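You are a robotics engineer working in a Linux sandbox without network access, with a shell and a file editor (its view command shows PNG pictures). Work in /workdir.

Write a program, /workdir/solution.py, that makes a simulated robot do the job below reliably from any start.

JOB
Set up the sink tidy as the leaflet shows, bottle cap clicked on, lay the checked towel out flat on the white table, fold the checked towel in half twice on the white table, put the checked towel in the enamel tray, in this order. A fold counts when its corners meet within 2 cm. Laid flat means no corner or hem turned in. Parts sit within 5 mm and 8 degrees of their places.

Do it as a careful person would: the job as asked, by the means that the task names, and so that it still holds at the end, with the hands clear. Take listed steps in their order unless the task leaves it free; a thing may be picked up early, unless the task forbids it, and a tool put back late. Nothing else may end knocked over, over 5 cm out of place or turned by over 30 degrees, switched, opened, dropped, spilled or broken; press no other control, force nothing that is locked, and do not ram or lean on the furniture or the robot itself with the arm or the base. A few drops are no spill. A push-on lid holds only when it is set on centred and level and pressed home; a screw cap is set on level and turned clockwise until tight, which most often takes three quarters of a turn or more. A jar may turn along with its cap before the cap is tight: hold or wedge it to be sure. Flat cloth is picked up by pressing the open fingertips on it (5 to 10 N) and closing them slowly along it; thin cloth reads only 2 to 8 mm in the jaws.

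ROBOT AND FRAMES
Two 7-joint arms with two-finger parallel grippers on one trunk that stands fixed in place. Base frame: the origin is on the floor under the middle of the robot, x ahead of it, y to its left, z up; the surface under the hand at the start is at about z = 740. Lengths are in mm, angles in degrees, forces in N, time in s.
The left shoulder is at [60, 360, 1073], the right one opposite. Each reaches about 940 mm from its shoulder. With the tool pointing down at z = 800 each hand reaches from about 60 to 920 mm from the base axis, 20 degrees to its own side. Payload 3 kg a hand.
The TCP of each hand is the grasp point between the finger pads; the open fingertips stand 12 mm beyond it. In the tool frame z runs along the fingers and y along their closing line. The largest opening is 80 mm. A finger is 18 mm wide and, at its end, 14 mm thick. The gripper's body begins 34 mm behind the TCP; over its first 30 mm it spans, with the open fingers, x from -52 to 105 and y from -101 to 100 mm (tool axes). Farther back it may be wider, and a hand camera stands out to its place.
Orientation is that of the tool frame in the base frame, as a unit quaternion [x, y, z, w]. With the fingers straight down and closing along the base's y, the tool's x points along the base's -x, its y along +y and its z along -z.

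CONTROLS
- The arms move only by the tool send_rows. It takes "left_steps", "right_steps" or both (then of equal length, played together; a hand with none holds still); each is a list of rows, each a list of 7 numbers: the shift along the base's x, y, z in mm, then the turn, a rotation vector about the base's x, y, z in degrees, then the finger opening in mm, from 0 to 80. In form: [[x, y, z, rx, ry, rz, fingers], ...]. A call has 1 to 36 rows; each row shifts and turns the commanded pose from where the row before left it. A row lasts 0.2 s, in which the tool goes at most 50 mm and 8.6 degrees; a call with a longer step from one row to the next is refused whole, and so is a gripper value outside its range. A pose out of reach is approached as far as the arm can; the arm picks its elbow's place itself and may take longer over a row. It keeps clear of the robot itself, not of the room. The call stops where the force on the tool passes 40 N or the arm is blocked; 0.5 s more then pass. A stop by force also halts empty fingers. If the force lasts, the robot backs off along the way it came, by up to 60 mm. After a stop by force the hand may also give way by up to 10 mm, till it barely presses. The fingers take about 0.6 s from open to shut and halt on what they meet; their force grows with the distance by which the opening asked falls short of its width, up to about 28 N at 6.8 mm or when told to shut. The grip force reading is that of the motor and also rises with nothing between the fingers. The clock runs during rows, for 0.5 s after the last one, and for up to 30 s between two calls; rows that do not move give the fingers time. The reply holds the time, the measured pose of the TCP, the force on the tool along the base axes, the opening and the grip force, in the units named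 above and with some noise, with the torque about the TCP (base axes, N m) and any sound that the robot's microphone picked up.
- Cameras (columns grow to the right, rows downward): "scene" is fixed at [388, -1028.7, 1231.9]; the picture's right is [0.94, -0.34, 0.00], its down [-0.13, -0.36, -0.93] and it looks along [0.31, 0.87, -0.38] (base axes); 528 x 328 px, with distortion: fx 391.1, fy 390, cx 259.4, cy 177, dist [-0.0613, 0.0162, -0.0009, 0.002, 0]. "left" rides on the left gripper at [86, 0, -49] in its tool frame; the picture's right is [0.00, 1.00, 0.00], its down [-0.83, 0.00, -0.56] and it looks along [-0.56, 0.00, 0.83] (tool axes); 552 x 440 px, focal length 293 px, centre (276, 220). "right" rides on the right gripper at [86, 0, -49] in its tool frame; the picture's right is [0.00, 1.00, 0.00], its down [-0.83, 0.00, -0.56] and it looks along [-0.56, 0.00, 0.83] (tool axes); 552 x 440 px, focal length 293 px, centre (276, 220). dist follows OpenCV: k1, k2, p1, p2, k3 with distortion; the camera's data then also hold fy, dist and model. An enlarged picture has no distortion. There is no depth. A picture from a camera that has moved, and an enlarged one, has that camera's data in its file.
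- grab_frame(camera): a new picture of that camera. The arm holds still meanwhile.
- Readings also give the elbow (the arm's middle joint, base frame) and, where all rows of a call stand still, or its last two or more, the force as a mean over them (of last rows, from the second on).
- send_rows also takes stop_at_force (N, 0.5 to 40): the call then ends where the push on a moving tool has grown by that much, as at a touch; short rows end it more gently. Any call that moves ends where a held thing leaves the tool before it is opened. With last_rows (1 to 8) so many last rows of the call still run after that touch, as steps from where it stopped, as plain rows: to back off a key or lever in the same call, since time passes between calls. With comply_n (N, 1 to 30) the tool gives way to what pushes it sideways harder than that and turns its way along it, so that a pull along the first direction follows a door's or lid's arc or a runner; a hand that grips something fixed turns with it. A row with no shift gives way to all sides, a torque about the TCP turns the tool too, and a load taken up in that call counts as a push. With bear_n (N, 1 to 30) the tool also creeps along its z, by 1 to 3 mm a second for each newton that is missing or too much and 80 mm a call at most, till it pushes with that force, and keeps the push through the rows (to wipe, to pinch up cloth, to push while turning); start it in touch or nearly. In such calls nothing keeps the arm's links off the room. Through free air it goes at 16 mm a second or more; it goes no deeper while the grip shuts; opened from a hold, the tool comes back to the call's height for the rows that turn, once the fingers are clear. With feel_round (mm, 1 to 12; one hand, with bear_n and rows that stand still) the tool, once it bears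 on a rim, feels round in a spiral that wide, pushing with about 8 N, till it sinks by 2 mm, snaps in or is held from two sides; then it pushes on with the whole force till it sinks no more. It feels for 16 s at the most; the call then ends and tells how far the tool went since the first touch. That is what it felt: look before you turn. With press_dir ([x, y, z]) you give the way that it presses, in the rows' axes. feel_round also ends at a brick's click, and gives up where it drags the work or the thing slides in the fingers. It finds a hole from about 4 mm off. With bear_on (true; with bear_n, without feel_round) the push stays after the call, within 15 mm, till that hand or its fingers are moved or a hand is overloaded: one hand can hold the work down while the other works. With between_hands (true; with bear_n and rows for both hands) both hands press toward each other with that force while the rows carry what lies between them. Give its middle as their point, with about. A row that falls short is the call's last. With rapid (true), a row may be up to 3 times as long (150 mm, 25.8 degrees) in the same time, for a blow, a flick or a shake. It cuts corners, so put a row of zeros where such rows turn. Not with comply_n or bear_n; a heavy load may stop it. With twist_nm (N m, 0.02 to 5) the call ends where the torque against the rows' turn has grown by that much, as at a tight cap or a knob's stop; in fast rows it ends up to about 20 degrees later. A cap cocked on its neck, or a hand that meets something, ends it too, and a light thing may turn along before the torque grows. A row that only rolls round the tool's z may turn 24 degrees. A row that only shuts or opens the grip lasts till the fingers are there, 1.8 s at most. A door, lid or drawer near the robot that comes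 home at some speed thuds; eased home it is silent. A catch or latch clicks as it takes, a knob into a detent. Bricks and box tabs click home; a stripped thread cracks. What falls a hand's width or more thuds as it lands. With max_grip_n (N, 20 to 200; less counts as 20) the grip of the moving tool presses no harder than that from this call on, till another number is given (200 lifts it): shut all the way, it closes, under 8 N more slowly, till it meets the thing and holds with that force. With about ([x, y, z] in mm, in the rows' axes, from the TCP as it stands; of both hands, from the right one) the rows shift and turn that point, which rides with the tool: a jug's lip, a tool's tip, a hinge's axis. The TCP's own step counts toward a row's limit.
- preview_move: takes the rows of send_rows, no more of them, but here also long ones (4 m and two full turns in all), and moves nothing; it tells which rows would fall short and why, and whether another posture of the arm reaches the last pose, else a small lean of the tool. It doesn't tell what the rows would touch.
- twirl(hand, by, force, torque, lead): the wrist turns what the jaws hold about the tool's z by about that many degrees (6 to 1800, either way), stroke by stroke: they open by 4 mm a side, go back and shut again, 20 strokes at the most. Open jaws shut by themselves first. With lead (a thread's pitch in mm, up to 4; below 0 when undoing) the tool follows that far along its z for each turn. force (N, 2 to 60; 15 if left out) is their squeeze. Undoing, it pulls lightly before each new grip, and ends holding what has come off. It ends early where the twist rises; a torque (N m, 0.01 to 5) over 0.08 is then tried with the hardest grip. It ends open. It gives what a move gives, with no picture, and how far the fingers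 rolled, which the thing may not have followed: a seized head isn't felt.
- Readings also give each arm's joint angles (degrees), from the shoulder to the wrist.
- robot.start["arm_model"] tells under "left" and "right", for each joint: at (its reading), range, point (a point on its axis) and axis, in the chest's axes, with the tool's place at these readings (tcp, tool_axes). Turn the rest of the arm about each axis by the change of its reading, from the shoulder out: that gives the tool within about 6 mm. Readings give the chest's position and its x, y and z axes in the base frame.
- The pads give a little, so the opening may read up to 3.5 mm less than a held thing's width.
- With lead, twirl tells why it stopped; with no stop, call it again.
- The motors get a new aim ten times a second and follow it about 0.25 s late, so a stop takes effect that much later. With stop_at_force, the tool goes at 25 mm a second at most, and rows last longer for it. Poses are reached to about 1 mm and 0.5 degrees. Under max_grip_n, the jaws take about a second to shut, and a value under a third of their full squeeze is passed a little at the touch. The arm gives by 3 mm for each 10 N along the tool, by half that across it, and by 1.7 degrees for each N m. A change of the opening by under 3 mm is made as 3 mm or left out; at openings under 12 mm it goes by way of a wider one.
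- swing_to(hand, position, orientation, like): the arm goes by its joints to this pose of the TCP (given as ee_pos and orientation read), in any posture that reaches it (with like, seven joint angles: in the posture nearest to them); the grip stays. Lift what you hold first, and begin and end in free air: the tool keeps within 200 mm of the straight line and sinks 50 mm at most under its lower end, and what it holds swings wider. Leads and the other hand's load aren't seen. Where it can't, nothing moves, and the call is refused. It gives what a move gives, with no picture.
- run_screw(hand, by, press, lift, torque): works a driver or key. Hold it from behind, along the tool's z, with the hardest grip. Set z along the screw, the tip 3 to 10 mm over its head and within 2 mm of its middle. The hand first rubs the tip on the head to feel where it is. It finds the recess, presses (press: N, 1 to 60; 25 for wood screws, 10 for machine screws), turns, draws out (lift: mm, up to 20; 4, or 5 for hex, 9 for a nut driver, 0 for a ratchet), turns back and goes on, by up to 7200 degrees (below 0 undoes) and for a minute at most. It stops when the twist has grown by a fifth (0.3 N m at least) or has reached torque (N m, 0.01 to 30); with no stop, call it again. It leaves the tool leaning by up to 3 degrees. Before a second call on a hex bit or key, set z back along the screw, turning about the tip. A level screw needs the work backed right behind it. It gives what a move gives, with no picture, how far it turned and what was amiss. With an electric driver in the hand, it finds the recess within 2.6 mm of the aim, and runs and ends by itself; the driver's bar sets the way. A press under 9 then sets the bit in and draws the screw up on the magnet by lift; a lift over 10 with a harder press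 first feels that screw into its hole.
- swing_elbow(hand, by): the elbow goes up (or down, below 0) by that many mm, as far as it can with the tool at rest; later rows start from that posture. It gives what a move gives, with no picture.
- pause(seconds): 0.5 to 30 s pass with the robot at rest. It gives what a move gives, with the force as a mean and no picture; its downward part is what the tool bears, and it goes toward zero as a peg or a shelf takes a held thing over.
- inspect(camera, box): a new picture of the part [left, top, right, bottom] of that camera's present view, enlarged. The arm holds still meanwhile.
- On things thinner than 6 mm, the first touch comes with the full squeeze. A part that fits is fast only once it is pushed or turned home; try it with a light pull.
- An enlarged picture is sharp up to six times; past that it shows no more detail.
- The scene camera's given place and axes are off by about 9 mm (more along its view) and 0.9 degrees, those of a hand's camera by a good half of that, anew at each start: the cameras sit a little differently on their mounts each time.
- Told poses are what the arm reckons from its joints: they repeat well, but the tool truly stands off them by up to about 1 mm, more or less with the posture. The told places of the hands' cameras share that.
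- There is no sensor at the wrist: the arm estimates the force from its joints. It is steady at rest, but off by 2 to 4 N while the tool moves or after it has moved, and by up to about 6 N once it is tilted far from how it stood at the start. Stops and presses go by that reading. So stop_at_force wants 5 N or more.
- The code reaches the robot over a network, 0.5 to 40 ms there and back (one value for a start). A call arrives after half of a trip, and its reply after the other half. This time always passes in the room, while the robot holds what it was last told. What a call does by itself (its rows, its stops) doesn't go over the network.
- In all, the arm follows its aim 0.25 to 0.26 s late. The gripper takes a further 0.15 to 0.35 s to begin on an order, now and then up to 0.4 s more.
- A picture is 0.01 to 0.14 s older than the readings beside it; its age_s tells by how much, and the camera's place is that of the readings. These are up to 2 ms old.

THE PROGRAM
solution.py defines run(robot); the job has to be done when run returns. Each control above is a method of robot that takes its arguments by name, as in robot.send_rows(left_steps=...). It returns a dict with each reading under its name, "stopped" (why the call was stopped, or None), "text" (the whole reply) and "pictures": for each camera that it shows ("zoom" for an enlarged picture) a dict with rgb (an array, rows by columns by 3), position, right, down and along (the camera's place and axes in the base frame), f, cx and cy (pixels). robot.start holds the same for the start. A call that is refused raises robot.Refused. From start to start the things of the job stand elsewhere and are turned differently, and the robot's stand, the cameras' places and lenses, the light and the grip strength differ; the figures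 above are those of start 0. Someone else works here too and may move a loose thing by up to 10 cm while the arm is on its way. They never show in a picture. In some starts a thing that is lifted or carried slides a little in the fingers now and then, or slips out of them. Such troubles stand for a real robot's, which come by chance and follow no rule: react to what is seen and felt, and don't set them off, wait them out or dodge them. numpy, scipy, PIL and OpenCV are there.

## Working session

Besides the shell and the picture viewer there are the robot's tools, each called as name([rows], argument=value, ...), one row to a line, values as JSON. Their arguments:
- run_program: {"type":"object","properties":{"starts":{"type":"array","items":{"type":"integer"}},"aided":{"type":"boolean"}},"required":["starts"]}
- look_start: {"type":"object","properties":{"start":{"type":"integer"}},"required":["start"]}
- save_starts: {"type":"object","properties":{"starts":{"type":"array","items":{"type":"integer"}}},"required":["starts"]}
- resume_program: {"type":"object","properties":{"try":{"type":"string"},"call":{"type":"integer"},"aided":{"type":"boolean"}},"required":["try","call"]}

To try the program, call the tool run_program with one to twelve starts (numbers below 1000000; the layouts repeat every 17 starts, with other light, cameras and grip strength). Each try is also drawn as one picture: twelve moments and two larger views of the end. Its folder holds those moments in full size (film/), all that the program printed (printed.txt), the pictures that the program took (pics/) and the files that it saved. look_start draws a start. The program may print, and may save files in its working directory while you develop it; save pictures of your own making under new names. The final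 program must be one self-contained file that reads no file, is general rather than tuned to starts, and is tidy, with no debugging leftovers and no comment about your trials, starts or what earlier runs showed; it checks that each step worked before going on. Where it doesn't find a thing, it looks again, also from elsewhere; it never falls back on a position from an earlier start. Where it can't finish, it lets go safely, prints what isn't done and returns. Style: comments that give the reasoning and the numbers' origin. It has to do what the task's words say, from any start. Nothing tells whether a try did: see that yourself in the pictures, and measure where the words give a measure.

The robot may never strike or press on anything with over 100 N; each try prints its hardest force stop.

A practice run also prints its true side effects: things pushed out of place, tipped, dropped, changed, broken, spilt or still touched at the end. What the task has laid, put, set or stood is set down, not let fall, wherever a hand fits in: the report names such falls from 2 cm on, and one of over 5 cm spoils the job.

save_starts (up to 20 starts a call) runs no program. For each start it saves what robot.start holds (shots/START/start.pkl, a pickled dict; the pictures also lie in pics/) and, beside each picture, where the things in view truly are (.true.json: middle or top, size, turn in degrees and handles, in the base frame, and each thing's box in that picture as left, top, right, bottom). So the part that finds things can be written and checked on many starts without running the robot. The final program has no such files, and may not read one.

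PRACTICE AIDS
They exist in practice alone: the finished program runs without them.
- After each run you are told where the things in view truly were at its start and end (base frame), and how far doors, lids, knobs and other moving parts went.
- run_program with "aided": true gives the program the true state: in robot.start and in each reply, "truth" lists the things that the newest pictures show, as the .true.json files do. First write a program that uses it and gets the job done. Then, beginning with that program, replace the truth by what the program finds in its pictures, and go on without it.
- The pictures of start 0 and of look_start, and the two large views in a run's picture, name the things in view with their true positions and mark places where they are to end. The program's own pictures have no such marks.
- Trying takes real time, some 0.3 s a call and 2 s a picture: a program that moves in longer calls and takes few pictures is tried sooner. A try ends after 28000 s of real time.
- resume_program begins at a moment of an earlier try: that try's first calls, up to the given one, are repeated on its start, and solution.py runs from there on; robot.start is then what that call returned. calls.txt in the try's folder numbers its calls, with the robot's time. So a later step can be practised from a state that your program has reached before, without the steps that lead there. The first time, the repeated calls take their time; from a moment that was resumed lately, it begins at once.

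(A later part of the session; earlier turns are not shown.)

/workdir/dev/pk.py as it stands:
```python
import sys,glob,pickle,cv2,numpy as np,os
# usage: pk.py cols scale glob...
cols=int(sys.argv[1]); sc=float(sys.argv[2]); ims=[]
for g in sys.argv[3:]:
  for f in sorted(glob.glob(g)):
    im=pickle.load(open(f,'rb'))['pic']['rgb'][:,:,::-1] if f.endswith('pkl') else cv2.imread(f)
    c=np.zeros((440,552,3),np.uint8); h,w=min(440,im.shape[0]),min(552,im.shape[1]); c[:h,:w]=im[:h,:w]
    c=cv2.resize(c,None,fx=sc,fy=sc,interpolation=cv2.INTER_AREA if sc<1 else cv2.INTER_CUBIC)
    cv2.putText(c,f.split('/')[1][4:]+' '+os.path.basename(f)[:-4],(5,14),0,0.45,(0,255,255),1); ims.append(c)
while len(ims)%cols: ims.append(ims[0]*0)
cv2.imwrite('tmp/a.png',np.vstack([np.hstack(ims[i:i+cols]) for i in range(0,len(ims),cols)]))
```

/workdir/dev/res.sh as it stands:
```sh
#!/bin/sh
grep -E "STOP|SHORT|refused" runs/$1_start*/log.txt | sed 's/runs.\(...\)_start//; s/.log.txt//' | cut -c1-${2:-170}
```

View /workdir/runs/046_start16/film.png

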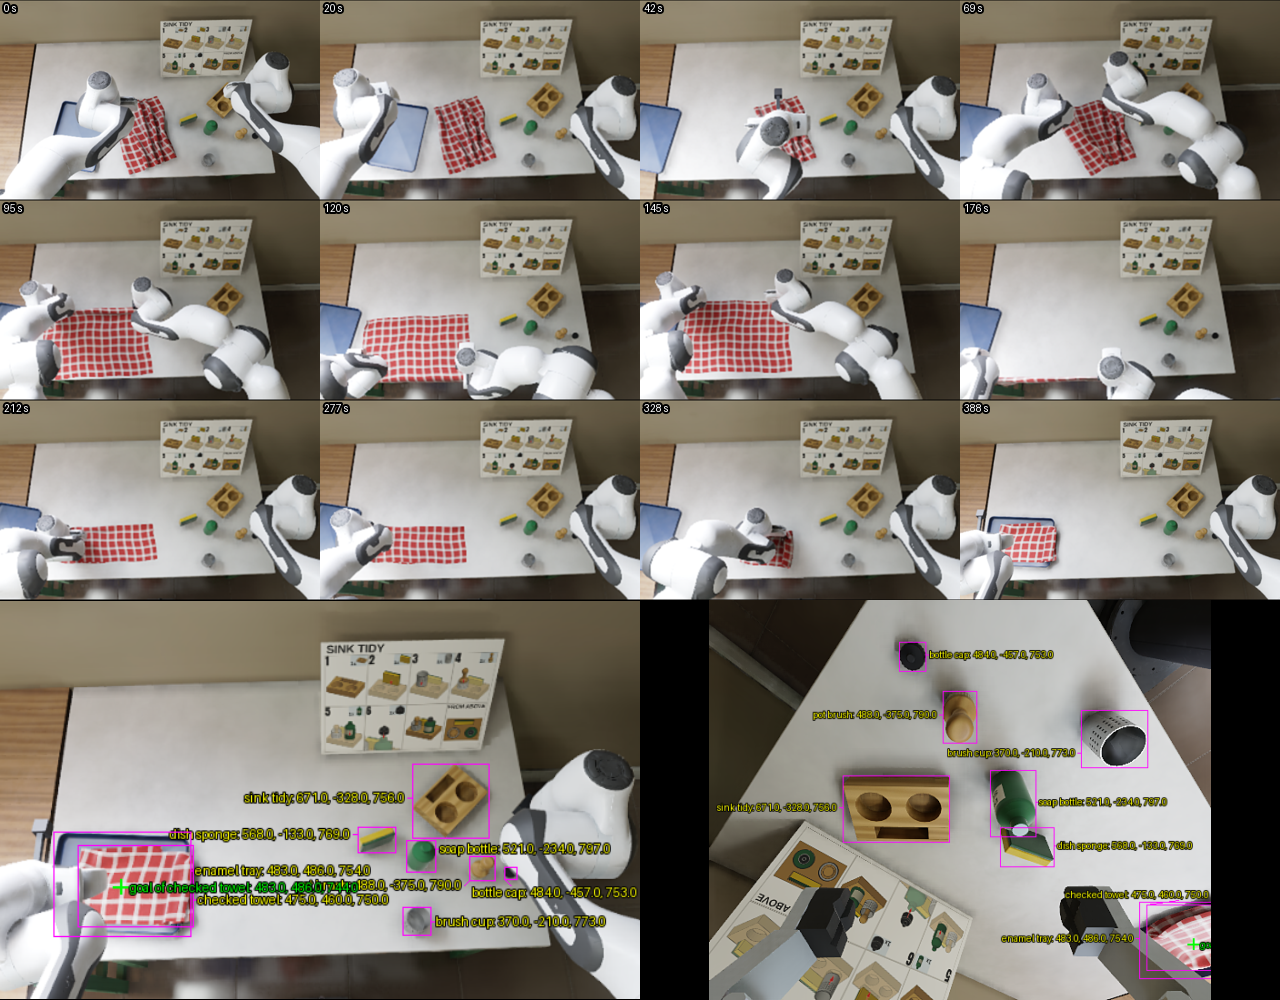

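```bash
cd /workdir && grep -vE "^ *\[?[0-9]+\]? *(send|swing)" runs/046_start16/log.txt | cut -c1-220 | tail -42; python dev/pk.py 4 0.7 'runs/046_start16/0[2-3]*.pkl'
```

```text
   stretch 222 [2.4, 7.8]
  [104] towel spread [[368, 40, 741], [715, 66, 741], [681, 517, 741], [348, 551, 741]] 762.0 0.98 sides [348, 452, 335, 511] spread 608 w 79.9 79.7
   cloth 172843 92 True [354. 524.] 1 [[372, 42], [715, 67], [665, 547], [356, 529]]
   bear 4.5 [[4.6, -0.4], [5.0, 1.6], [5.0, 4.5]] [752.9, 750.7]
  [127] towel hung [[292, 37, 704], [613, 59, 741], [590, 557, 753], [296, 550, 685]] 755.0 0.91 sides [324, 499, 302, 513] spread 601 w 79.9 79.7
   cloth 152803 83 True [311. 530.] 0 [[304, 38], [613, 59], [593, 561], [317, 558]]
   bear 4.5 [[5.0, -0.5], [5.0, 1.1], [4.8, 3.0]] [752.9, 750.7]
  [154] towel smooth [[334, 46, 741], [687, 51, 741], [688, 563, 748], [335, 560, 741]] 750.0 1.0 sides [353, 512, 353, 514] spread 627 w 79.9 79.9
   cloth 179611 93 True [359. 530.] -1 [[336, 49], [687, 51], [691, 563], [343, 538]]
   flat? [351.0, 512.0, 349.0, 489.0] 93 179611
   bear 9 [[5.4, 3.0], [6.8, 5.0], [6.9, 7.1]] [754.3, 749.4]
   held [2.4, 2.4]
  [191] towel fold1 [[388, 18, 742], [387, 29, 741], [395, 542, 741], [373, 528, 741]] 758.0 0.51 sides [11, 513, 26, 510] spread 524 w 79.9 79.4
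   cloth 88657 45 True [180. 527.] 1 [[391, 20], [562, 36], [537, 545], [379, 525]]
   STOP stopped in row 2 (left hand): the force on the tool passed its limit at 40 N (the readings [[490.0, 482.0, 755.0, 0.0, -0.0, 0.0]]
   bear 12 [[8.6], [0.8], [9.2]] [754.3]
  [218] towel topA [[389, 20, 742], [387, 31, 741], [433, 324, 813], [428, 333, 819]] 930.0 0.29 sides [11, 305, 12, 325] spread 325 w 3.1 79.4
  [233] towel backA [[377, 58, 742], [376, 69, 741], [417, 553, 741], [414, 544, 741]] 768.0 0.5 sides [11, 486, 9, 487] spread 497 w 79.7 79.4
   bear 6 [[4.7]] [754.2]
  [253] towel topD [[377, 64, 742], [375, 74, 741], [388, 327, 821], [369, 323, 843]] 909.0 0.29 sides [10, 266, 29, 278] spread 278 w 2.9 79.4
  [265] towel backD [[375, 72, 742], [373, 81, 741], [395, 464, 741], [404, 542, 741]] 779.0 0.45 sides [9, 384, 79, 471] spread 471 w 79.9 79.4
  [271] towel strip [[375, 72, 742], [373, 81, 741], [395, 464, 741], [404, 542, 741]] 779.0 0.45 sides [9, 384, 79, 471] spread 471 w 79.9 79.4
   cloth 76592 39 True [180. 465.] -1 [[377, 75], [548, 78], [557, 497], [391, 529]]
   strip [461.02173449  74.4099721 ] -1.8 443.21580773900854 true (array([457.850263 ,  71.4866783]), array([ 0.99821742, -0.0596824 ]), array([0.0596824 , 0.99821742]), np.float64(427.2616294496851))
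   bear 10 [[9.1]] [751.3]
  [296] towel placed [[375, 72, 742], [374, 82, 741], [369, 140, 756], [380, 189, 756]] 805.0 0.21 sides [10, 60, 50, 118] spread 118 w 6.7 79.4
  [299] towel opened [[375, 72, 742], [374, 82, 741], [367, 133, 750], [377, 186, 748]] 784.0 0.21 sides [10, 52, 54, 114] spread 114 w 39.8 79.4
   bear 6 [[-0.1], [0.9], [2.8]] [755.4]
  [313] towel stroked [[376, 74, 743], [374, 84, 741], [371, 118, 749], [377, 154, 748]] 787.0 0.21 sides [10, 35, 37, 80] spread 80 w 79.9 79.4
   bear 6 [[0.2], [1.2], [2.9]] [755.4]
  [323] towel stroked [[375, 75, 741], [373, 85, 741], [362, 82, 746], [366, 85, 746]] 772.0 0.26 sides [10, 12, 5, 14] spread 16 w 79.9 79.4
   bear 6 [[-0.2], [0.7], [2.0]] [755.4]
  [334] towel stroked [[378, 75, 741], [376, 85, 741], [362, 78, 745], [367, 82, 748]] 768.0 0.27 sides [10, 16, 7, 15] spread 17 w 79.9 79.4
  [342] towel fold2 [[378, 75, 741], [376, 85, 741], [362, 78, 745], [367, 82, 748]] 768.0 0.27 sides [10, 16, 7, 15] spread 17 w 79.9 79.4
   cloth 44822 18 True [196. 260.] -5 [[353, 48], [520, 36], [548, 271], [378, 287]]
   rim 2.6
   tray [483.0, 486.0, 740.0, -4.0, 0.0, 0.0] [483.0, 489.0, 740.0, -3.0, 0.0, 0.0]
   bear 8 [[-0.6], [-0.3], [-0.1]] [754.8]
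  [370] towel tube [[374, 71, 741], [373, 80, 741], [359, 76, 745], [365, 80, 748]] 773.0 0.24 sides [9, 15, 8, 15] spread 16 w 7.7 79.4
  [376] towel dragged [[401, 380, 746], [401, 380, 745], [384, 318, 775], [388, 302, 766]] 793.0 0.27 sides [1, 71, 19, 82] spread 82 w 3.4 79.4
  [388] towel loaded [[401, 380, 746], [401, 380, 745], [384, 318, 775], [388, 302, 767]] 779.0 0.3 sides [1, 71, 18, 82] spread 82 w 79.7 79.4
   cloth 52024 28 True [198. 299.] -3 [[385, 295], [545, 295], [565, 582], [393, 589]]
```

View /workdir/tmp/a.png

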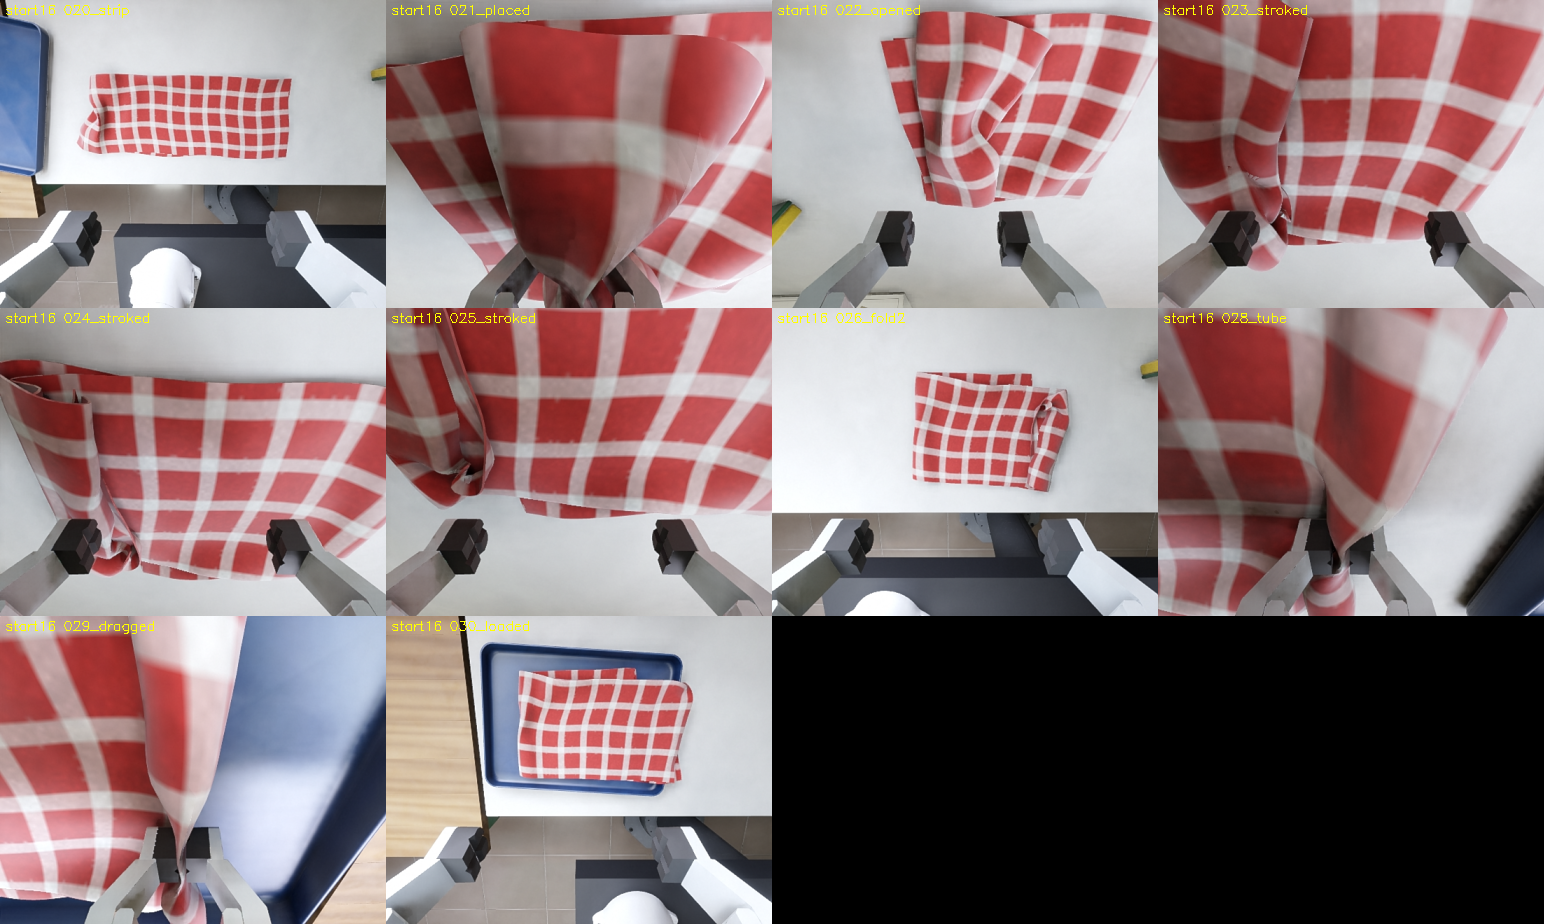

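```bash
cd /workdir && for r in $(ls runs | cut -c1-3 | sort -u | awk '$1>=20'); do d=$(ls -d runs/${r}_* | head -1); n=$(ls -d runs/${r}_* | wc -l); f=""; for g in dev/[e-z][0-9]*.py; do last=$(grep -v '^\s*$' $g | tail -3 | head -1); if [ -n "$last" ] && grep -qF -- "$last" $d/solution.py 2>/dev/null; then f="$f $(basename $g .py)"; fi; done; echo "$r n=$n $f :: $(head -c 150 $d/printed.txt | tr '\n' ' ')"; done
```

```text
020 n=6  h0 k0 n1 o1 :: pass -1 0 0.73 z779 a125 n111; smooth 0.77 z779 a133 n115 FOLD1 push [56. 44.] [ 57. 104.] 0.58 z759 a91 n79 laid 173 FOLD2 wipe 174 [[-47, -18], [-75
021 n=6  h0 k0 n1 o1 :: miss corner; pass 0.24 z784 a37 n37; drag 0.24 z782 a36 n38; smooth 0.25 z782 a39 n36 miss middle1; miss middle1; miss middle1; GAVE UP miss middle1 
022 n=8  h0 k0 n1 o1 :: pass C 0.88 z763 a155 n134; drag -1 1.0 z756 a179 n139; drag 1 1.0 z748 a178 n139;  hang [-10.  37.  -3.] [-10.  11. -36.] FOLD1 push [-9.  7.] [ -9. 
023 n=6  h0 h2 k0 n1 o1 :: near 80 2.7 miss corner; pass B 0.91 z768 a162 n135; drag 1 1.0 z753 a96 n81;  
024 n=8  h0 h3 k0 n1 o1 :: pass 0.92 z766 a163 n136; drag 0.96 z758 a172 n138 [512, 345, 485, 316];  hang [19.  2.  2.] [12.  2. -9.] FOLD1 ([17, 6], [17, 6]) 0.52 z757 a91 n72 
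025 n=8  h0 k0 n1 o1 :: Traceback (most recent call last):   File "<frozen runpy>", line 203, in _run_module_as_main   File "<frozen runpy>", line 88, in _run_code   File "/o
026 n=8  h0 k0 k1 n1 o1 :: pass 0.99 z760 a176 n139 [507, 332, 497, 344] 96 13; pass 0.91 z763 a156 n116 [508, 295, 509, 270] 76 8; drag 0.9 z751 a156 n113 [501, 284, 507, 275];
027 n=1  h0 k0 n1 o1 :: FOLD1 [5. 8.] [11.  6.] 0.52 z758 a92 n70 hang [[-21, -7], [1, -6], [18, -1], [3, 14]] [3. 4. 0. 9.] FOLD2 33 [[-12, -14], [3, -3], [12, -1], [-3, 18]
028 n=1  h0 k0 k2 n1 o1 o3r :: hang [[-27, -19], [-1, 1], [23, 5], [4, 13]] [ 6.  5.  0. 10.] dragged [[-20, -9], [-4, -4], [24, 8], [0, 6]] FOLD2 41 [[-19, -10], [-9, -9], [17, 9],
029 n=1  h0 k0 k2 n1 o1 o3r :: hang [[-19, -6], [2, -12], [17, -1], [0, 18]] [ 2.  2.  0. 10.] dragged [[-19, -13], [2, -7], [17, 11], [1, 9]] FOLD2 32 [[-19, -5], [4, -2], [11, 2],
030 n=8  h0 k0 k3 n1 o1 :: pass 0.96 z769 a170 n133 [512, 348, 489, 331] 93; drag 0.97 z758 a173 n134 [511, 352, 484, 346];  FOLD1 [-2  7] [5 4] 0.51 z755 a90 n70 hang2 [[1, 18]
031 n=1  n1 o1 p2 :: left far -180   0 0 x24/x44 x65/ok x49/ok x49/x77 x70/x58 x20/x35   0 -12 ok/x42 x10/x56 x20/x25 ok/x11 ok/ok x67/x80   -12 -12 ok/ok ok/ok ok/ok ok/x
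032 n=9  h0 k0 k4 n1 o1 :: A pass 0.98 z758 a175 n139 [509, 339, 495, 341]; near 150 0.9 z750 a155 n126 [511, 312, 505, 316]; far 1.0 z747 a180 n140 [510, 353, 512, 350];  FOLD1
033 n=1  h0 k0 n1 o1 q1 :: [[425.0, -87.0, 743.0], [422.0, -81.0, 741.0], [421.0, 436.0, 741.0], [417.0, 429.0, 743.0]] 0 14 0 F 15.7 14.5 w 3.9 top 41.0 -39.0 bottom 41.0 -39.0
034 n=12  h0 k0 m0 m1 n1 o1 :: flat 0.98 z749 a178 [507, 348, 505, 347] [ 19. -16.]; flat 0.98 z756 a176 [504, 294, 480, 347] [  3. -16.]; GAVE UP not flat 
035 n=1  h0 k0 m0 n1 o1 o3r :: w 2.1 1.6 [[412, -87, 741], [416, 256, 741], [415, 239, 744], [436, -67, 752]] w 2.1 1.6 [[536, 30, 741], [414, 254, 741], [415, 237, 743], [419, 231,
036 n=1  h0 k0 m0 n1 n2 o1 :: 0 before [[430, -99, 741], [403, -89, 741]] shut 2.4 [[433, -59, 743], [411, -75, 743]] up 2.4 [[431, -47, 777], [402, -83, 741]] other [-1  0] 1 befo
037 n=1  h0 k0 m0 n1 o1 o3r :: w 1.6 3.3 [[409, -50, 745], [415, 263, 741], [416, 248, 743], [430, -56, 741]] w 1.6 3.2 [[394, 199, 756], [416, 273, 741], [418, 258, 748], [416, 192
038 n=1  h0 k0 m0 n1 o1 o3r :: w 1.5 0.0 [[408, -77, 741], [421, 262, 741], [422, 245, 744], [433, -77, 742]] w 1.5 0.0 [[413, -90, 741], [421, 262, 741], [422, 245, 744], [444, -99
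039 n=1  h0 k0 m0 n1 o1 o3r :: w 2.1 5.0 [[415, -55, 745], [415, 261, 741], [417, 246, 743], [431, -56, 741]] w 2.1 4.8 [[401, 191, 754], [415, 260, 741], [418, 245, 744], [418, 189
040 n=1  h0 k0 m0 n1 o1 o3r :: shut [[426, -49, 741], [423, -47, 740], [419, 426, 741], [416, 419, 742]] 6.2 4.6 hang [[427, -53, 1175], [589, -63, 1093], [519, -114, 741], [417, -2
041 n=1  h0 k0 m0 n1 o1 o3r :: shut [[424, -26, 742], [423, -37, 741], [420, 424, 741], [418, 418, 742]] 7.3 3.8 hang [[421, -55, 1187], [426, -48, 1153], [428, -53, 741], [420, -48
042 n=1  h0 k0 m0 n1 o1 o3r :: shut [[426, -27, 741], [424, -36, 741], [420, 424, 741], [418, 417, 742]] 7.0 5.1 hang [[423, -55, 1204], [425, -52, 1175], [419, -53, 751], [395, -53
043 n=1  h0 k0 m0 n1 o1 o2 o2r o3r :: shut [[3, -5, 3], [0, 0, 1], [8, 482, 1], [7, 470, 3]] [421. -88.] 8.4 79.9 placed [[3, -5, 3], [0, 0, 1], [50, 124, 7], [37, 136, 6]] [421. -88.] 7.8
044 n=1  h0 k0 m0 n1 o1 o2 o3 o3r :: shut [[2, -5, 3], [0, 0, 1], [6, 490, 1], [3, 477, 4]] [421. -84.] 3.5 79.9 placed [[2, -5, 3], [0, 0, 1], [13, 88, 8], [8, 82, 17]] [421. -84.] 3.5 7
045 n=12  n1 o1 u1 u2 :: flat [355, 518, 353, 511] 746.0; F1 [-3  5] [2 7]; fold2 275 [[3, -5], [82, 258], [7, -3]]; GAVE UP the towel left the fingers 
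046 n=12  n1 o1 u1 u2 :: flat [354, 516, 352, 512] 746.0; True F1 [-3  5] [5 5];  A105 [8.4, 3.4, 3.4] top [  9   2 -13] 824 back [[66, -31, 0], [50, -18, -2]]  D45 [3.0, 3.0,
```

```bash
cd /workdir && for r in 024 026 027 028 029 030 032 043 044; do for d in runs/${r}_*; do echo "$(basename $d): $(cat $d/printed.txt | tr '\n' ' ' | grep -oE '(FOLD1|shut).*' | cut -c1-420)"; done; done; cat dev/k4.py | cut -c1-200
```

```text
024_start0: FOLD1 ([17, 6], [17, 6]) 0.52 z757 a91 n72   jog 5 3 ([17, 6], [17, 6]) bottom [0 0 1 0]  jog 5 3 ([18, 6], [17, 6]) bottom [0 0 1 0] hang [[-12, 21], [1, -20], [12, -9], [-1, 9]] [19. 17.  0. 15.] laid [[-21, 18], [11, -13], [16, -13], [-6, 7]] FOLD2 45 (0, 0) 48 [[-18, 16], [6, -2], [16, -18], [-4, 4]] 0.22 z791 a37 n29 
024_start12: FOLD1 ([19, 5], [18, 10]) 0.53 z759 a91 n74   jog 8 3 ([21, 5], [19, 11]) bottom [0 0 2 0]  hem ([20, 6], [18, 10]) bottom [0 1 0 0]  jog 8 3 ([19, 6], [18, 10]) bottom [0 0 0 0]  hem ([19, 6], [18, 9]) bottom [0 0 0 0] hang [[-16, 15], [-1, -12], [22, -12], [-5, 8]] [ 2. 35.  0. 17.] laid [[-15, 2], [1, 8], [22, -16], [-7, 5]] FOLD2 0 (13, 13) 47 [[-18, 4], [3, 6], [24, -17], [-10, 7]] 0.28 z769 a47 n36 
024_start13: FOLD1 ([16, 3], [13, 11]) 0.52 z756 a92 n73   jog 5 3 ([17, 2], [13, 11]) bottom [0 0 2 0]  hem ([17, 2], [13, 11]) bottom [0 2 0 0]  jog 5 3 ([17, 2], [13, 11]) bottom [0 0 0 0]  hem ([17, 2], [13, 10]) bottom [0 0 0 0] hang [[-6, 38], [2, -22], [7, -24], [-3, 9]] [27. 16.  0. 40.] laid [[-8, 7], [6, -5], [11, -22], [-8, 19]] FOLD2 60 (0, 0) 43 [[-8, 7], [4, -4], [11, -21], [-8, 18]] 0.28 z770 a48 n38 turned 43 [[-8
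024_start15: 
024_start4: FOLD1 ([18, 1], [16, 13]) 0.53 z757 a92 n73   jog 8 3 ([19, 2], [16, 13]) bottom [0 0 1 1]  hem ([18, 4], [17, 13]) bottom [1 3 0 0]  jog 8 3 ([20, 3], [16, 13]) bottom [-1 -1  1  0]  hem ([20, 3], [17, 13]) bottom [0 0 0 0] hang [[-7, 26], [-4, -16], [8, -14], [3, 5]] [20. 19.  0. 34.] laid [[-12, 11], [3, -7], [16, -26], [-7, 22]] FOLD2 45 (0, 0) 52 [[-12, 11], [3, -6], [16, -26], [-7, 21]] 0.29 z767 a47 n40 
024_start6: FOLD1 ([-34, 6], [-35, -58]) 0.54 z759 a94 n76   hem ([-34, 5], [-35, -58]) bottom [0 0 0 0] hang [[9, 20], [20, -15], [-36, -21], [8, 15]] [28. 22. 69.  0.] laid [[8, -1], [21, -24], [-36, 37], [7, -13]] FOLD2 45 (0, 0) 77 [[8, 0], [22, -15], [-39, 29], [10, -15]] 0.29 z766 a47 n43 
024_start7: FOLD1 ([19, 5], [22, 12]) 0.53 z759 a92 n74   jog 5 3 ([20, 6], [22, 12]) bottom [0 0 1 1]  hem ([20, 6], [21, 9]) bottom [0 1 0 0]  jog 5 3 ([20, 6], [21, 9]) bottom [0 0 1 0] hang [[-20, 14], [4, -11], [28, -11], [-12, 7]] [18. 43.  0. 32.] laid [[-20, 5], [2, 12], [30, -28], [-13, 12]] FOLD2 0 (13, 13) 60 [[-20, 5], [3, 11], [30, -28], [-13, 12]] 0.28 z767 a47 n38 
024_start9: FOLD1 ([16, 6], [14, 9]) 0.52 z755 a91 n74   jog 5 3 ([17, 6], [14, 9]) bottom [0 0 1 1]  hem ([17, 6], [13, 7]) bottom [0 1 0 0]  jog 5 3 ([17, 6], [13, 8]) bottom [0 0 0 0] hang [[-9, 30], [-3, -16], [12, -15], [1, 2]] [ 0. 29. 12. 10.] laid [[-20, 8], [-6, 3], [16, -7], [10, -5]] FOLD2 0 (13, 13) 41 [[-22, 9], [-4, 3], [16, -7], [10, -5]] 0.26 z771 a43 n34 turned 41 [[-22, 8], [-4, 3], [17, -7], [9, -5]] regrip 30
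026_start0: 
026_start1: 
026_start12: 
026_start13: 
026_start15: 
026_start4: 
026_start7: 
026_start9: 
027_start13: FOLD1 [5. 8.] [11.  6.] 0.52 z758 a92 n70 hang [[-21, -7], [1, -6], [18, -1], [3, 14]] [3. 4. 0. 9.] FOLD2 33 [[-12, -14], [3, -3], [12, -1], [-3, 18]] 0.27 z766 a47 n34 
028_start13: 
029_start13: 
030_start0: FOLD1 [-2  7] [5 4] 0.51 z755 a90 n70 hang2 [[1, 18], [-26, 22], [7, -16], [19, -25]] FOLD2 -10 95 [[-10, 2], [-50, 0], [18, -12], [44, 10]] 0.27 z771 a45 n40 
030_start1: FOLD1 [ 0 -1] [-31  -3] 0.53 z759 a92 n79 hang2 [[11, 36], [-19, -7], [8, -13], [-1, -17]] FOLD2 0 76 [[30, 13], [-34, -29], [8, 4], [-3, 12]] 0.28 z775 a48 n38 
030_start12: FOLD1 [-2  8] [3 7] 0.52 z756 a90 n72 hang2 [[10, 6], [-28, 21], [10, -12], [9, -14]] FOLD2 -3 52 [[8, 2], [-32, -16], [12, 6], [13, 10]] 0.27 z776 a46 n36 regrip (35, 56, -1, 8) 3.9 hang3 [[30, -13], [-31, 30], [1, -8], [0, -9]] LOADED 77 [[33, 2], [-41, -19], [4, 1], [4, 15]] 0.28 z778 a50 n40 
030_start13: FOLD1 [  0 -10] [-15  32] 0.5 z769 a89 n70 hang2 [[10, 3], [-8, 14], [15, -4], [-17, -13]] FOLD2 -6 87 [[6, 58], [-24, -13], [16, -16], [2, -28]] 0.29 z777 a52 n47 
030_start15: 
030_start4: FOLD1 [ 0 -5] [-31  -5] 0.53 z758 a93 n77 hang2 [[20, 40], [8, 25], [-5, -29], [-22, -35]] FOLD2 0 74 [[33, 28], [17, -3], [-19, -17], [-32, -7]] 0.29 z776 a50 n44 
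030_start7: FOLD1 [-2  9] [3 9] 0.52 z756 a89 n71 hang2 [[-13, 14], [-7, 6], [11, -12], [10, -10]] FOLD2 -3 53 [[-39, 8], [13, -2], [12, -8], [13, 1]] 0.25 z777 a43 n33 regrip (60, 76, 0, 10) 5.1 hang3 [[-5, 32], [6, -7], [0, -12], [-2, -13]] LOADED 25 [[-2, 14], [7, -2], [-2, -10], [-2, -1]] 0.26 z773 a45 n38 
030_start9: FOLD1 [ 0 -3] [-33  -6] 0.54 z759 a93 n79 hang2 [[-14, 15], [-12, -6], [18, 11], [9, -21]] FOLD2 -10 74 [[-18, -4], [-26, -17], [40, 19], [4, 2]] 0.3 z769 a49 n42 
032_start0: FOLD1 [-2  7] [5 7] 0.52 z756 a90 n68 hang2 [[54, 10], [-38, 7], [-40, -14], [24, -3]] FOLD2 80 (0, 0) 110 [[57, 20], [-44, -23], [-42, -13], [28, 15]] 0.29 z776 a50 n39 
032_start1: FOLD1 [-2  5] [3 7] 0.53 z757 a90 n72 hang2 [[5, 15], [1, 8], [-8, -12], [1, -10]] FOLD2 80 (0, 0) 29 [[5, 12], [-3, 4], [-5, -15], [2, 0]] 0.27 z765 a46 n40 regrip (60, 76, 0, 10) 6.3 hang3 [[15, 5], [-40, 17], [5, -3], [20, -19]] LOADED 71 [[16, -6], [-43, 0], [2, -10], [26, 16]] 0.24 z783 a40 n34 
032_start12: FOLD1 [-3  6] [3 8] 0.52 z756 a90 n70 hang2 [[15, 10], [-4, 2], [-4, -4], [-7, -8]] FOLD2 60 (0, 0) 24 [[14, 4], [-6, -9], [-5, -3], [-2, 8]] 0.26 z772 a44 n31 regrip (60, 76, 0, 10) 7.6 hang3 [[-5, 22], [3, 9], [2, -15], [0, -15]] LOADED 34 [[20, 13], [-4, -11], [-6, -9], [-9, 8]] 0.27 z778 a47 n33 
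032_start13: 
032_start15: FOLD1 [-3  3] [ 10 -25] 0.52 z757 a90 n70 hang2 [[15, 17], [-4, 5], [-6, -12], [-5, -11]] FOLD2 60 (0, 0) 40 [[13, 18], [-7, 2], [-7, 1], [2, -20]] 0.27 z772 a47 n40 regrip (60, 76, 0, 10) 3.2 hang3 [[5, 20], [-6, -1], [-6, -14], [8, -6]] LOADED 34 [[6, 18], [-7, 3], [-8, -5], [9, -16]] 0.28 z780 a46 n40 
032_start4: FOLD1 [-4  7] [4 8] 0.53 z757 a90 n72 hang2 [[36, 14], [-22, 25], [-43, -27], [29, -11]] FOLD2 60 (0, 0) 89 [[19, 3], [-27, 44], [-35, -44], [43, -2]] 0.28 z778 a45 n39 
032_start6: 
032_start7: FOLD1 [-2  5] [3 6] 0.52 z757 a90 n71 hang2 [[28, 11], [12, 1], [-26, -7], [-13, -6]] FOLD2 80 (0, 0) 61 [[26, 12], [16, 7], [-27, -18], [-15, -1]] 0.28 z760 a47 n38 regrip (60, 76, 0, 10) 4.6 hang3 [[26, 13], [6, 4], [-22, -8], [-10, -10]] LOADED 52 [[23, 8], [10, 6], [-23, -17], [-11, 3]] 0.28 z776 a48 n40 
032_start9: 
043_start7: shut [[3, -5, 3], [0, 0, 1], [8, 482, 1], [7, 470, 3]] [421. -88.] 8.4 79.9 placed [[3, -5, 3], [0, 0, 1], [50, 124, 7], [37, 136, 6]] [421. -88.] 7.8 79.9 carried [[3, -5, 3], [0, 0, 1], [42, 125, 8], [24, 129, 7]] [421. -88.] 50.5 79.9 tube [[3, -5, 3], [0, 0, 1], [35, 120, 6], [18, 120, 7]] [420. -88.] 7.0 7.8 hang [[-3, -8, 32], [0, 0, 33], [12, -39, 11], [27, -14, 1]] [422. -51.] 6.2 3.0 laid [[0, -14, 3], [0, 0
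044_start7: shut [[2, -5, 3], [0, 0, 1], [6, 490, 1], [3, 477, 4]] [421. -84.] 3.5 79.9 placed [[2, -5, 3], [0, 0, 1], [13, 88, 8], [8, 82, 17]] [421. -84.] 3.5 79.9 opened [[2, -5, 3], [0, 0, 1], [9, 76, 17], [6, 75, 18]] [421. -84.] 39.7 79.9 swept [[2, -5, 2], [0, 0, 1], [10, 37, 19], [7, 21, 22]] [421. -84.] 39.7 79.9 carried [[2, -5, 2], [0, 0, 1], [10, 37, 18], [7, 21, 22]] [421. -84.] 39.7 79.9 stroked [[3, -5, 4], [0, 0,
def end_spots(c, end, flap): return {h: pose(c.spot_along(c.corner(end, side) - end * flap * c.ahead, side * c.left, 40), 750, c.turn - side * 90) for h, side in SIDES}
def draw_near(rig, c):
    G = end_spots(c, 1, 26)
    need = next(d for d in range(0, 300, 5) if all(in_reach(h, G[h] - [d - 12, 0, 0, 0, 0, 0]) for h in G))
    if need <= 12: return False
    p = (c.corner(-1, 1) + c.corner(-1, -1)) / 2 + 60 * c.ahead; h = 'right'
    approach(rig, {h: pose(p, 760, c.turn)}, 70)
    rig.move({h: pose(p, 810, c.turn)}, {h: pose(p, 760, c.turn), 'step': 15}); rig.jaws([h], [0], max_grip_n=20)
    rig.move({h: pose(p - [need + 5, 0], 766, c.turn), 'step': 15}); print('near', need, rig.width(h), end=' '); rig.jaws([h], [60], max_grip_n=200); up(rig, [h])
    return True
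def spread(rig, c, end, hem, yc, V, front):
    G = end_spots(c, end, V['flap'])
    z = take(rig, G, 40, 7, 'corner', 1, c.middle)
    half = max(170, np.linalg.norm(G['left'][:2] - G['right'][:2]) / 2 - 10)
    two = lambda x, z, step: pair(np.array([x, yc]), z, half, 90, step)
    rig.shift(HANDS, (-20 * end, 0, 50), 20)
    first, stop = front - 15, hem - 46
    if rig.move(two(560, 1120, 30)): raise GiveUp('lift')
    half = max(205, half - 10)
    if rig.move(two(560, 1120, 12), stop_at_force=10): raise GiveUp('stretch')
    pull = lambda: (rig.force('right')[1] - rig.force('left')[1]) / 2
    hist = []
    for half in range(max(220, int(half)), 256, 5):
        if rig.move(two(560, 1120, 5)): raise GiveUp('stretch2')
        hist.append(round(float(pull()), 1))
        if hist[-1] - min(hist) > 3: break
    log('   stretch', half, hist); half -= 4
    if min(rig.width(h) for h in HANDS) < 0.9: raise GiveUp('lost')
    rev = V['rev']; stop = hem - 46 + rev
    rig.move(two(first, 1110, 25), two(first, 1030, 20), two(stop - 100, 825, 22), two(stop - 30, 785 + rev / 2, 12), two(stop, 760 + V['gap'] + rev, 8), two(stop - rev, 757 + V['gap'], 6))
    if V['gap'] < 8: to_z(rig, z, V['gap'] + 2)
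    snap(rig, 'left', 'held')
    if V['roll']:
        R = V['roll']; G = {h: rig.aim[h] + [0, 0, 2, 0, 0, -side * R] for h, side in SIDES}
        rig.move(G); zero = {h: rig.force(h)[2] for h in HANDS}
        rig.jaws(HANDS, [12], max_grip_n=20)
        for k in range(8):
            todo = [h for h in HANDS if rig.force(h)[2] - zero[h] < 3]
            if not todo: break
            rig.shift(todo, (0, 0, -1))
        snap(rig, 'left', 'opened'); n = 8; slope = np.sin(np.radians(R)) / 2
        steps = [[4.0, 0, float(slope * 8 * (k > 1)), 0, 0, 0, 12.0 + 8 * k] for k in range(1, n + 1)] + [[6.0, 0, 0, 0, 0, 0, 76.0]] * 4 + [[0.0] * 6 + [76.0]]
        rig.call('send_rows', left_steps=steps, right_steps=steps)
        for h in HANDS: rig.aim[h] = rig.measured(h); rig.grip[h] = 76
    else: rig.jaws(HANDS, [V['open']], max_grip_n=20)
    snap(rig, 'left', 'opened'); up(rig, HANDS)
def peek(rig, tag, b):
    snap(rig, 'scene', tag); t = tw(rig, tag); print(tag, rel(t, b), end=' '); return t
def fold1(rig, c, front, near, yc, V):
    l, r = (c.corner(1, 1) + c.corner(-1, 1)) / 2, (c.corner(1, -1) + c.corner(-1, -1)) / 2
    v = unit(l - r); a = bearing(v); l, r = c.spot_along(l, v, 50), c.spot_along(r, -v, 50)
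    half = np.linalg.norm(l - r) / 2; m = (l + r) / 2
    z = take(rig, {'left': pose(l, 870, a - 180), 'right': pose(r, 870, a)}, 50, 9, 'middle1', 1, m)
    row = lambda x, z, step: pair(np.array([x, yc]), z, half, 90, step)
    rig.move(pair(m, 830, half, a, 15), pair(m, 950, half, a, 20), row(front - 25, 950, 20))
    rig.move(row(front - 25, 880, 15), row(front + 80, 850, 15), row(near + 125, 790, 15), row(near + 165, 768, 8))
    to_z(rig, z, 12); rig.jaws(HANDS, [24]); rig.shift(HANDS, (18, 0, 4), 8); up(rig, HANDS)
def lay(rig, edge, hem, way, floor, top, tag):
    """wipes the hanging towel over an edge (a point, at height top) and lays it along way, the hems ending hem mm beyond the edge"""
    h = 'left'; b = bearing(way) - 90
    at = lambda s, z, step: {h: leaned(h, pose(edge + s * way, z, b)), 'step': step}
    rig.move(at(-30, top + 280, 20)); rig.unwind(h); peek(rig, 'hang' + tag, b)
    rig.move(at(-30, top + 205, 15), at(90, top + 160, 15), at(hem + 190, floor + 55, 15), at(hem + 230, floor + 32, 8))
    rig.jaws([h], [30]); rig.shift([h], (*(V['push'] * way), 4), 8); up(rig, [h])
def fold2(rig, c, t, front, y, V):
    t = t[:, :2]; o = np.argsort(t[:, 1]); src, dst = t[o[:2]].mean(0), t[o[2:]].mean(0)
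    v = unit(dst - src); u = np.array([v[1], -v[0]]); p = (src + dst) / 2 + 86 * u
    e = c.edge(p - 80 * u, -u), c.edge(p + 80 * u, u); log('   edges', e)
    n = p - (80 + e[0] - V['inset']) * u + V['off'][0] * v; f = n + 136 * unit(p + 68 * u + V['off'][1] * v - n)
    m, a, half = (n + f) / 2, bearing(f - n), 68
    duo = lambda xy, z, turn, step: pair(xy, z, half, turn, step, 0, -15)
    G = duo(m, 870, a, 0); del G['step']
    z = take(rig, G, V['wide'], V['f2'], 'middle2', 2, m); snap(rig, 'right', 'pinch2')
    top = np.array([front - 30, y])
    rig.move(duo(m, 830, a, 15), duo(m, 1020, a, 20)); rig.move(*[duo(m + s * (top - m), 1020, a + s * (90 - a), 20) for s in np.linspace(0, 1, 13)[1:]])
    peek(rig, 'hang2', -90)
    at = lambda s, z, step: duo(np.array([front + s, y]), z, 90, step)
    rig.move(at(-30, 945, 15), at(90, 900, 15), at(45 + 190, 795, 15), at(45 + 230, 772, 8))
    rig.jaws(HANDS, [30]); rig.shift(HANDS, (40, 0, 4), 8); up(rig, HANDS)
def drag(rig, c, end, way, inset, wide=5):
    G = {h: leaned(h, pose(c.spot_along(c.corner(end, side) - inset * end * c.ahead, side * c.left, 20, 16), 750, 0 if end > 0 else -side * 90)) for h, side in SIDES}
    approach(rig, G, 0); bear(rig, G, 4)
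    rig.move({**{h: rig.aim[h] + np.r_[way * end * c.ahead + side * wide * c.left, 0, 0, 0, 0] for h, side in SIDES}, 'step': 10})
    up(rig, HANDS)
def flat(t): T = TRUTH['checked towel']; return np.abs(np.array(sides(t)) - [511, 353, 511, 351]).max() < 7 and T['top_z'] < 751
def regrip(rig, c, kind):
    h = 'left'; u = c.ahead; p = c.middle + 125 * u; p = p + c.edge(p, u) * u
    def close(wide, drift):
        n = int(wide // 5); steps = [[*(drift * wide / 2 / n * u), 0, 0, 0, 0, wide * (1 - k / n)] for k in range(1, n + 1)]
        half = n * 2 // 3
        rig.call('send_rows', left_steps=[[float(x) for x in r] for r in steps[:half]]); snap(rig, h, 'closing')
        rig.call('send_rows', left_steps=[[float(x) for x in r] for r in steps[half:]] + [[0.0] * 7] * 3); rig.aim[h][:2] += drift * wide / 2 * u; rig.grip[h] = 0
    if kind == 'A':
        G = {h: pose(p - 14 * u, 870, c.turn - 180)}; take(rig, G, 80, 24, 'tube', 4, c.middle); rig.aim[h][3] = c.turn - 180; return 90
    inner, wide, drift, force = kind
    G = {h: pose(p - (inner - wide / 2) * u, 870, c.turn - 90, 0, -2.5)}
    approach(rig, G, wide); bear(rig, G, force, 4); snap(rig, h, 'pinned'); close(wide, drift); snap(rig, h, 'shut')
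    rig.shift([h], (0, 0, 30), 10); snap(rig, h, 'regrip'); return 0
def towel(rig):
    front = TRUTH['white table']['top'][0] - 365; near = np.clip(380, front + 35, front + 60)
    left = max([rect(W['tidy'], (156, 110), W['tidy'][3])[:, 1].max()] + [W[k][1] + 30 for k in SEAT])
    yc = max(left + 345, 100)
    home = W['tray'].copy()
    rig.go('left', pose((480, 420), 1080, 0))
    views = orbit(rig, 'right', W['tidy'][:3] + [0, 0, 32], 240, 4, ''); fit('tidy', W['tidy'], views, others('tidy'), (0, 1, 3), (16, 9, 4, 2.5, 2, 2), MOUNT['right'])
    rig.go('right', pose((480, -380), 1060, 45))
    right = rect(home, (235, 320), home[3])[:, 1].min(); need = yc + 290 - right
    if need > 0: slide(rig, home[:2] + [0, need])
    c, t = overview(rig, np.array(TRUTH['checked towel']['corners']).mean(0)[:2], 'pleated')
    mid = np.array([near + 177, yc])
    if draw_near(rig, c): c, t = overview(rig, c.middle - [60, 0], 'pleated')
    for k in range(2):
        spread(rig, c, 1, near + 354 + (0 if V['roll'] else 25), yc, V, front)
        c, t = overview(rig, mid, 'pass'); print('pass', state(c), sides(t), end='; ')
        for j in range(2):
            if flat(t): break
            hem = min(c.corner(-1, 1)[0], c.corner(-1, -1)[0]); way = hem - front + 60
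            drag(rig, c, -1, way, 85); c, t = overview(rig, c.middle - [way, 0], 'near'); print('near', int(way), state(c), sides(t), end='; ')
            smooth(rig, c, 1, near + 354 - (c.corner(1, 1) + c.corner(1, -1))[0] / 2, 8); c, t = overview(rig, mid, 'far'); print('far', state(c), sides(t), end='; ')
        if flat(t): break
    if c.area < 170000: return
    fold1(rig, c, front, near + 15, yc, V)
    c, t = overview(rig, np.array([near + 100, yc]), 'fold1', 3); print('\nFOLD1', (t[1] - t[0])[:2].astype(int), (t[2] - t[3])[:2].astype(int), state(c))
    if c.area < 70000 or c.size[1] < 480: return
    y = max(min(right - 150, 200), left + 150)
    fold2(rig, c, t, front, y, V)
    c, t = overview(rig, np.array([front + 175, y]), 'fold2', 6, 360); print('FOLD2', V['wide'], V['off'], spread4(t), rel(t, -90), state(c))
    if spread4(t) > 70: return
    rig.go('right', pose((480, -380), 1060, 45))
    if need > 0: slide(rig, home[:2])
    turned = regrip(rig, c, V['regrip']); print('regrip', V['regrip'], rig.width('left'), end=' ')
    h = 'left'; rig.move({h: np.r_[rig.aim[h][:2] - 110 * c.ahead, 960, rig.aim[h][3], 0, 0], 'step': 18}, {h: np.r_[rig.aim[h][:2] - 150 * c.ahead, 1046, rig.aim[h][3], 0, 0], 'step': 18})
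    t = W['tray']; way = heading(t[3] + 90)
    lay(rig, t[:2] - 158 * way, 25, way, TABLE + 4, TABLE + 26, '3')
    rig.go(h, viewpoint(h, t[:3], 340, 0, (20, 12, 4), {})); c = Cloth(see(rig, h, 'loaded'), 8); b = t[3]; t = tw(rig, 'loaded'); print('LOADED', spread4(t), rel(t, b), state(c))
ORDER = [1, 4, 7, 12, 13, 15, 0, 9, 6]
V = dict(inset=18, off=(0, 0), f2=14, regrip=(60, 76, 0, 10), push=40)
def run(robot):
    try:
        rig, s = begin(robot); k = ORDER.index(s)
        V.update([dict(flap=26, rev=0, gap=12, open=70, roll=0), dict(flap=26, rev=15, gap=2, open=44, roll=0), dict(flap=36, rev=18, gap=2, roll=12)][k % 3]); print('ABC'[k % 3], end=' ')
        V['wide'] = (80, 60)[k % 2]
        towel(rig)
    except GiveUp as e: print('GAVE UP', e)
```

```bash
cd /workdir && for s in 4 7 9 14 13 11 0; do echo start $s; grep -E "towel (strip|placed|opened|stroked)" runs/046_start$s/log.txt | sed 's/sides.*spread/sp/' | cut -c1-150; done; python dev/pk.py 6 0.5 'runs/046_start7/*strip.pkl' 'runs/046_start7/*opened.pkl' 'runs/046_start7/*stroked.pkl' 'runs/046_start7/*fold2.pkl' 'runs/046_start14/*strip.pkl' 'runs/046_start14/*opened.pkl' 'runs/046_start14/*stroked.pkl' 'runs/046_start14/*fold2.pkl' 'runs/046_start9/*strip.pkl' 'runs/046_start9/*opened.pkl' 'runs/046_start9/*stroked.pkl' 'runs/046_start9/*fold2.pkl' 'runs/046_start4/*strip.pkl' 'runs/046_start4/*opened.pkl' 'runs/046_start4/*stroked.pkl' 'runs/046_start4/*fold2.pkl'
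```

```text
start 4
  [272] towel strip [[445, -21, 742], [442, -16, 741], [456, 496, 741], [454, 497, 742]] 776.0 0.49 sp 518 w 79.4 79.8
  [295] towel placed [[439, -24, 742], [437, -19, 741], [434, 70, 747], [436, 82, 752]] 779.0 0.25 sp 107 w 2.4 79.8
  [305] towel opened [[439, -24, 742], [437, -19, 741], [430, 61, 747], [428, 60, 749]] 775.0 0.25 sp 86 w 40.2 79.8
  [320] towel stroked [[435, -73, 742], [432, -67, 741], [434, -16, 750], [428, -34, 770]] 770.0 0.26 sp 58 w 70.3 69.6
  [325] towel stroked [[431, -88, 743], [428, -82, 741], [432, -46, 772], [421, -55, 766]] 773.0 0.22 sp 51 w 70.3 69.6
  [330] towel stroked [[456, -171, 743], [452, -166, 741], [445, -130, 772], [437, -142, 766]] 785.0 0.22 sp 51 w 70.3 69.6
start 7
  [284] towel strip [[406, 37, 743], [404, 42, 741], [409, 464, 741], [418, 494, 741]] 776.0 0.45 sp 457 w 79.9 79.7
  [304] towel placed [[406, 39, 743], [404, 44, 741], [407, 151, 749], [421, 198, 748]] 790.0 0.21 sp 160 w 6.5 79.7
  [307] towel opened [[406, 39, 743], [404, 44, 741], [403, 151, 750], [421, 197, 748]] 783.0 0.21 sp 159 w 40.5 79.7
  [323] towel stroked [[404, -45, 743], [402, -40, 741], [398, 58, 750], [420, 110, 747]] 779.0 0.21 sp 156 w 70.5 69.7
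  [328] towel stroked [[404, -45, 743], [402, -40, 741], [401, 29, 749], [417, 43, 773]] 795.0 0.21 sp 94 w 70.5 69.7
  [333] towel stroked [[404, -45, 743], [402, -40, 741], [399, 7, 758], [402, 26, 768]] 798.0 0.21 sp 75 w 70.5 69.7
start 9
  [254] towel strip [[383, 4, 743], [382, 4, 741], [441, 480, 741], [393, 506, 741]] 774.0 0.48 sp 502 w 79.8 80.1
  [281] towel placed [[383, 4, 743], [382, 4, 741], [392, 104, 757], [364, 117, 746]] 793.0 0.25 sp 115 w 6.2 80.1
  [285] towel opened [[383, 4, 743], [382, 4, 741], [393, 102, 762], [362, 113, 755]] 796.0 0.25 sp 112 w 39.5 80.1
  [302] towel stroked [[377, -24, 743], [376, -24, 741], [374, 22, 759], [356, 17, 774]] 787.0 0.26 sp 56 w 69.4 70.0
  [307] towel stroked [[377, -46, 742], [376, -46, 741], [341, -86, 757], [328, -85, 741]] 772.0 0.29 sp 63 w 69.4 70.0
  [312] towel stroked [[376, -51, 742], [375, -51, 741], [341, -95, 758], [328, -94, 741]] 774.0 0.29 sp 64 w 69.4 70.0
start 14
  [305] towel strip [[416, -74, 744], [413, -69, 741], [440, 362, 741], [427, 382, 743]] 772.0 0.48 sp 456 w 79.8 80.0
  [329] towel placed [[416, -74, 744], [413, -69, 741], [432, 62, 747], [403, 59, 748]] 787.0 0.21 sp 137 w 3.4 80.0
  [333] towel opened [[416, -74, 744], [413, -69, 741], [433, 62, 747], [400, 64, 747]] 785.0 0.21 sp 139 w 40.4 80.0
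  [348] towel stroked [[400, -127, 744], [398, -122, 741], [446, 0, 746], [421, 1, 748]] 776.0 0.22 sp 135 w 70.4 70.0
  [353] towel stroked [[396, -136, 742], [394, -131, 741], [441, -77, 746], [423, -72, 747]] 804.0 0.22 sp 74 w 70.4 70.0
  [358] towel stroked [[396, -136, 742], [394, -132, 741], [414, -91, 747], [402, -75, 747]] 811.0 0.22 sp 61 w 70.4 70.0
start 13
  [280] towel strip [[374, 98, 741], [404, 91, 741], [430, 487, 763], [394, 564, 742]] 786.0 0.46 sp 473 w 80.1 79.6
  [306] towel placed [[374, 101, 741], [404, 94, 741], [416, 190, 784], [377, 244, 752]] 802.0 0.21 sp 153 w 6.2 79.6
  [309] towel opened [[374, 101, 741], [404, 94, 741], [404, 173, 771], [377, 245, 751]] 798.0 0.21 sp 154 w 40.3 79.6
  [322] towel stroked [[371, 87, 741], [402, 80, 741], [397, 136, 749], [381, 203, 748]] 793.0 0.21 sp 125 w 79.8 79.6
  [334] towel stroked [[370, 52, 741], [401, 46, 741], [389, 86, 746], [388, 146, 747]] 789.0 0.22 sp 101 w 79.8 79.6
  [344] towel stroked [[371, 54, 741], [403, 47, 741], [391, 87, 746], [386, 143, 747]] 782.0 0.23 sp 98 w 80.1 79.6
start 11
  [283] towel strip [[405, -11, 760], [412, 4, 751], [401, 366, 744], [414, 456, 741]] 778.0 0.45 sp 467 w 79.8 79.4
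  [311] towel placed [[405, -11, 760], [412, 4, 751], [409, 67, 765], [408, 125, 749]] 794.0 0.2 sp 136 w 6.8 79.4
  [315] towel opened [[405, -11, 760], [412, 4, 751], [409, 54, 763], [407, 125, 749]] 797.0 0.2 sp 136 w 39.9 79.4
  [331] towel stroked [[382, -77, 760], [393, -65, 751], [401, -23, 762], [414, 53, 748]] 794.0 0.2 sp 134 w 69.9 69.5
  [336] towel stroked [[376, -166, 760], [387, -153, 751], [395, -111, 761], [411, -35, 748]] 793.0 0.2 sp 136 w 69.9 69.5
  [340] towel stroked [[385, -185, 760], [395, -172, 751], [399, -129, 761], [408, -51, 748]] 793.0 0.2 sp 136 w 69.9 69.5
start 0
  [279] towel strip [[377, 55, 743], [375, 58, 741], [393, 382, 741], [389, 391, 741]] 780.0 0.39 sp 336 w 79.8 79.4
  [303] towel placed [[369, 49, 743], [373, 45, 741], [394, 323, 741], [400, 333, 741]] 791.0 0.27 sp 289 w 3.0 79.4
  [306] towel opened [[369, 50, 743], [373, 45, 741], [393, 320, 741], [399, 333, 741]] 782.0 0.27 sp 289 w 40.3 79.4
  [321] towel stroked [[367, 51, 743], [371, 46, 741], [398, 314, 741], [408, 328, 741]] 777.0 0.27 sp 284 w 69.9 69.5
  [326] towel stroked [[367, 51, 743], [371, 46, 741], [398, 314, 741], [408, 328, 741]] 776.0 0.27 sp 284 w 69.9 69.5
  [331] towel stroked [[366, 52, 743], [371, 46, 741], [398, 314, 741], [408, 328, 741]] 778.0 0.27 sp 284 w 69.9 69.5
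```

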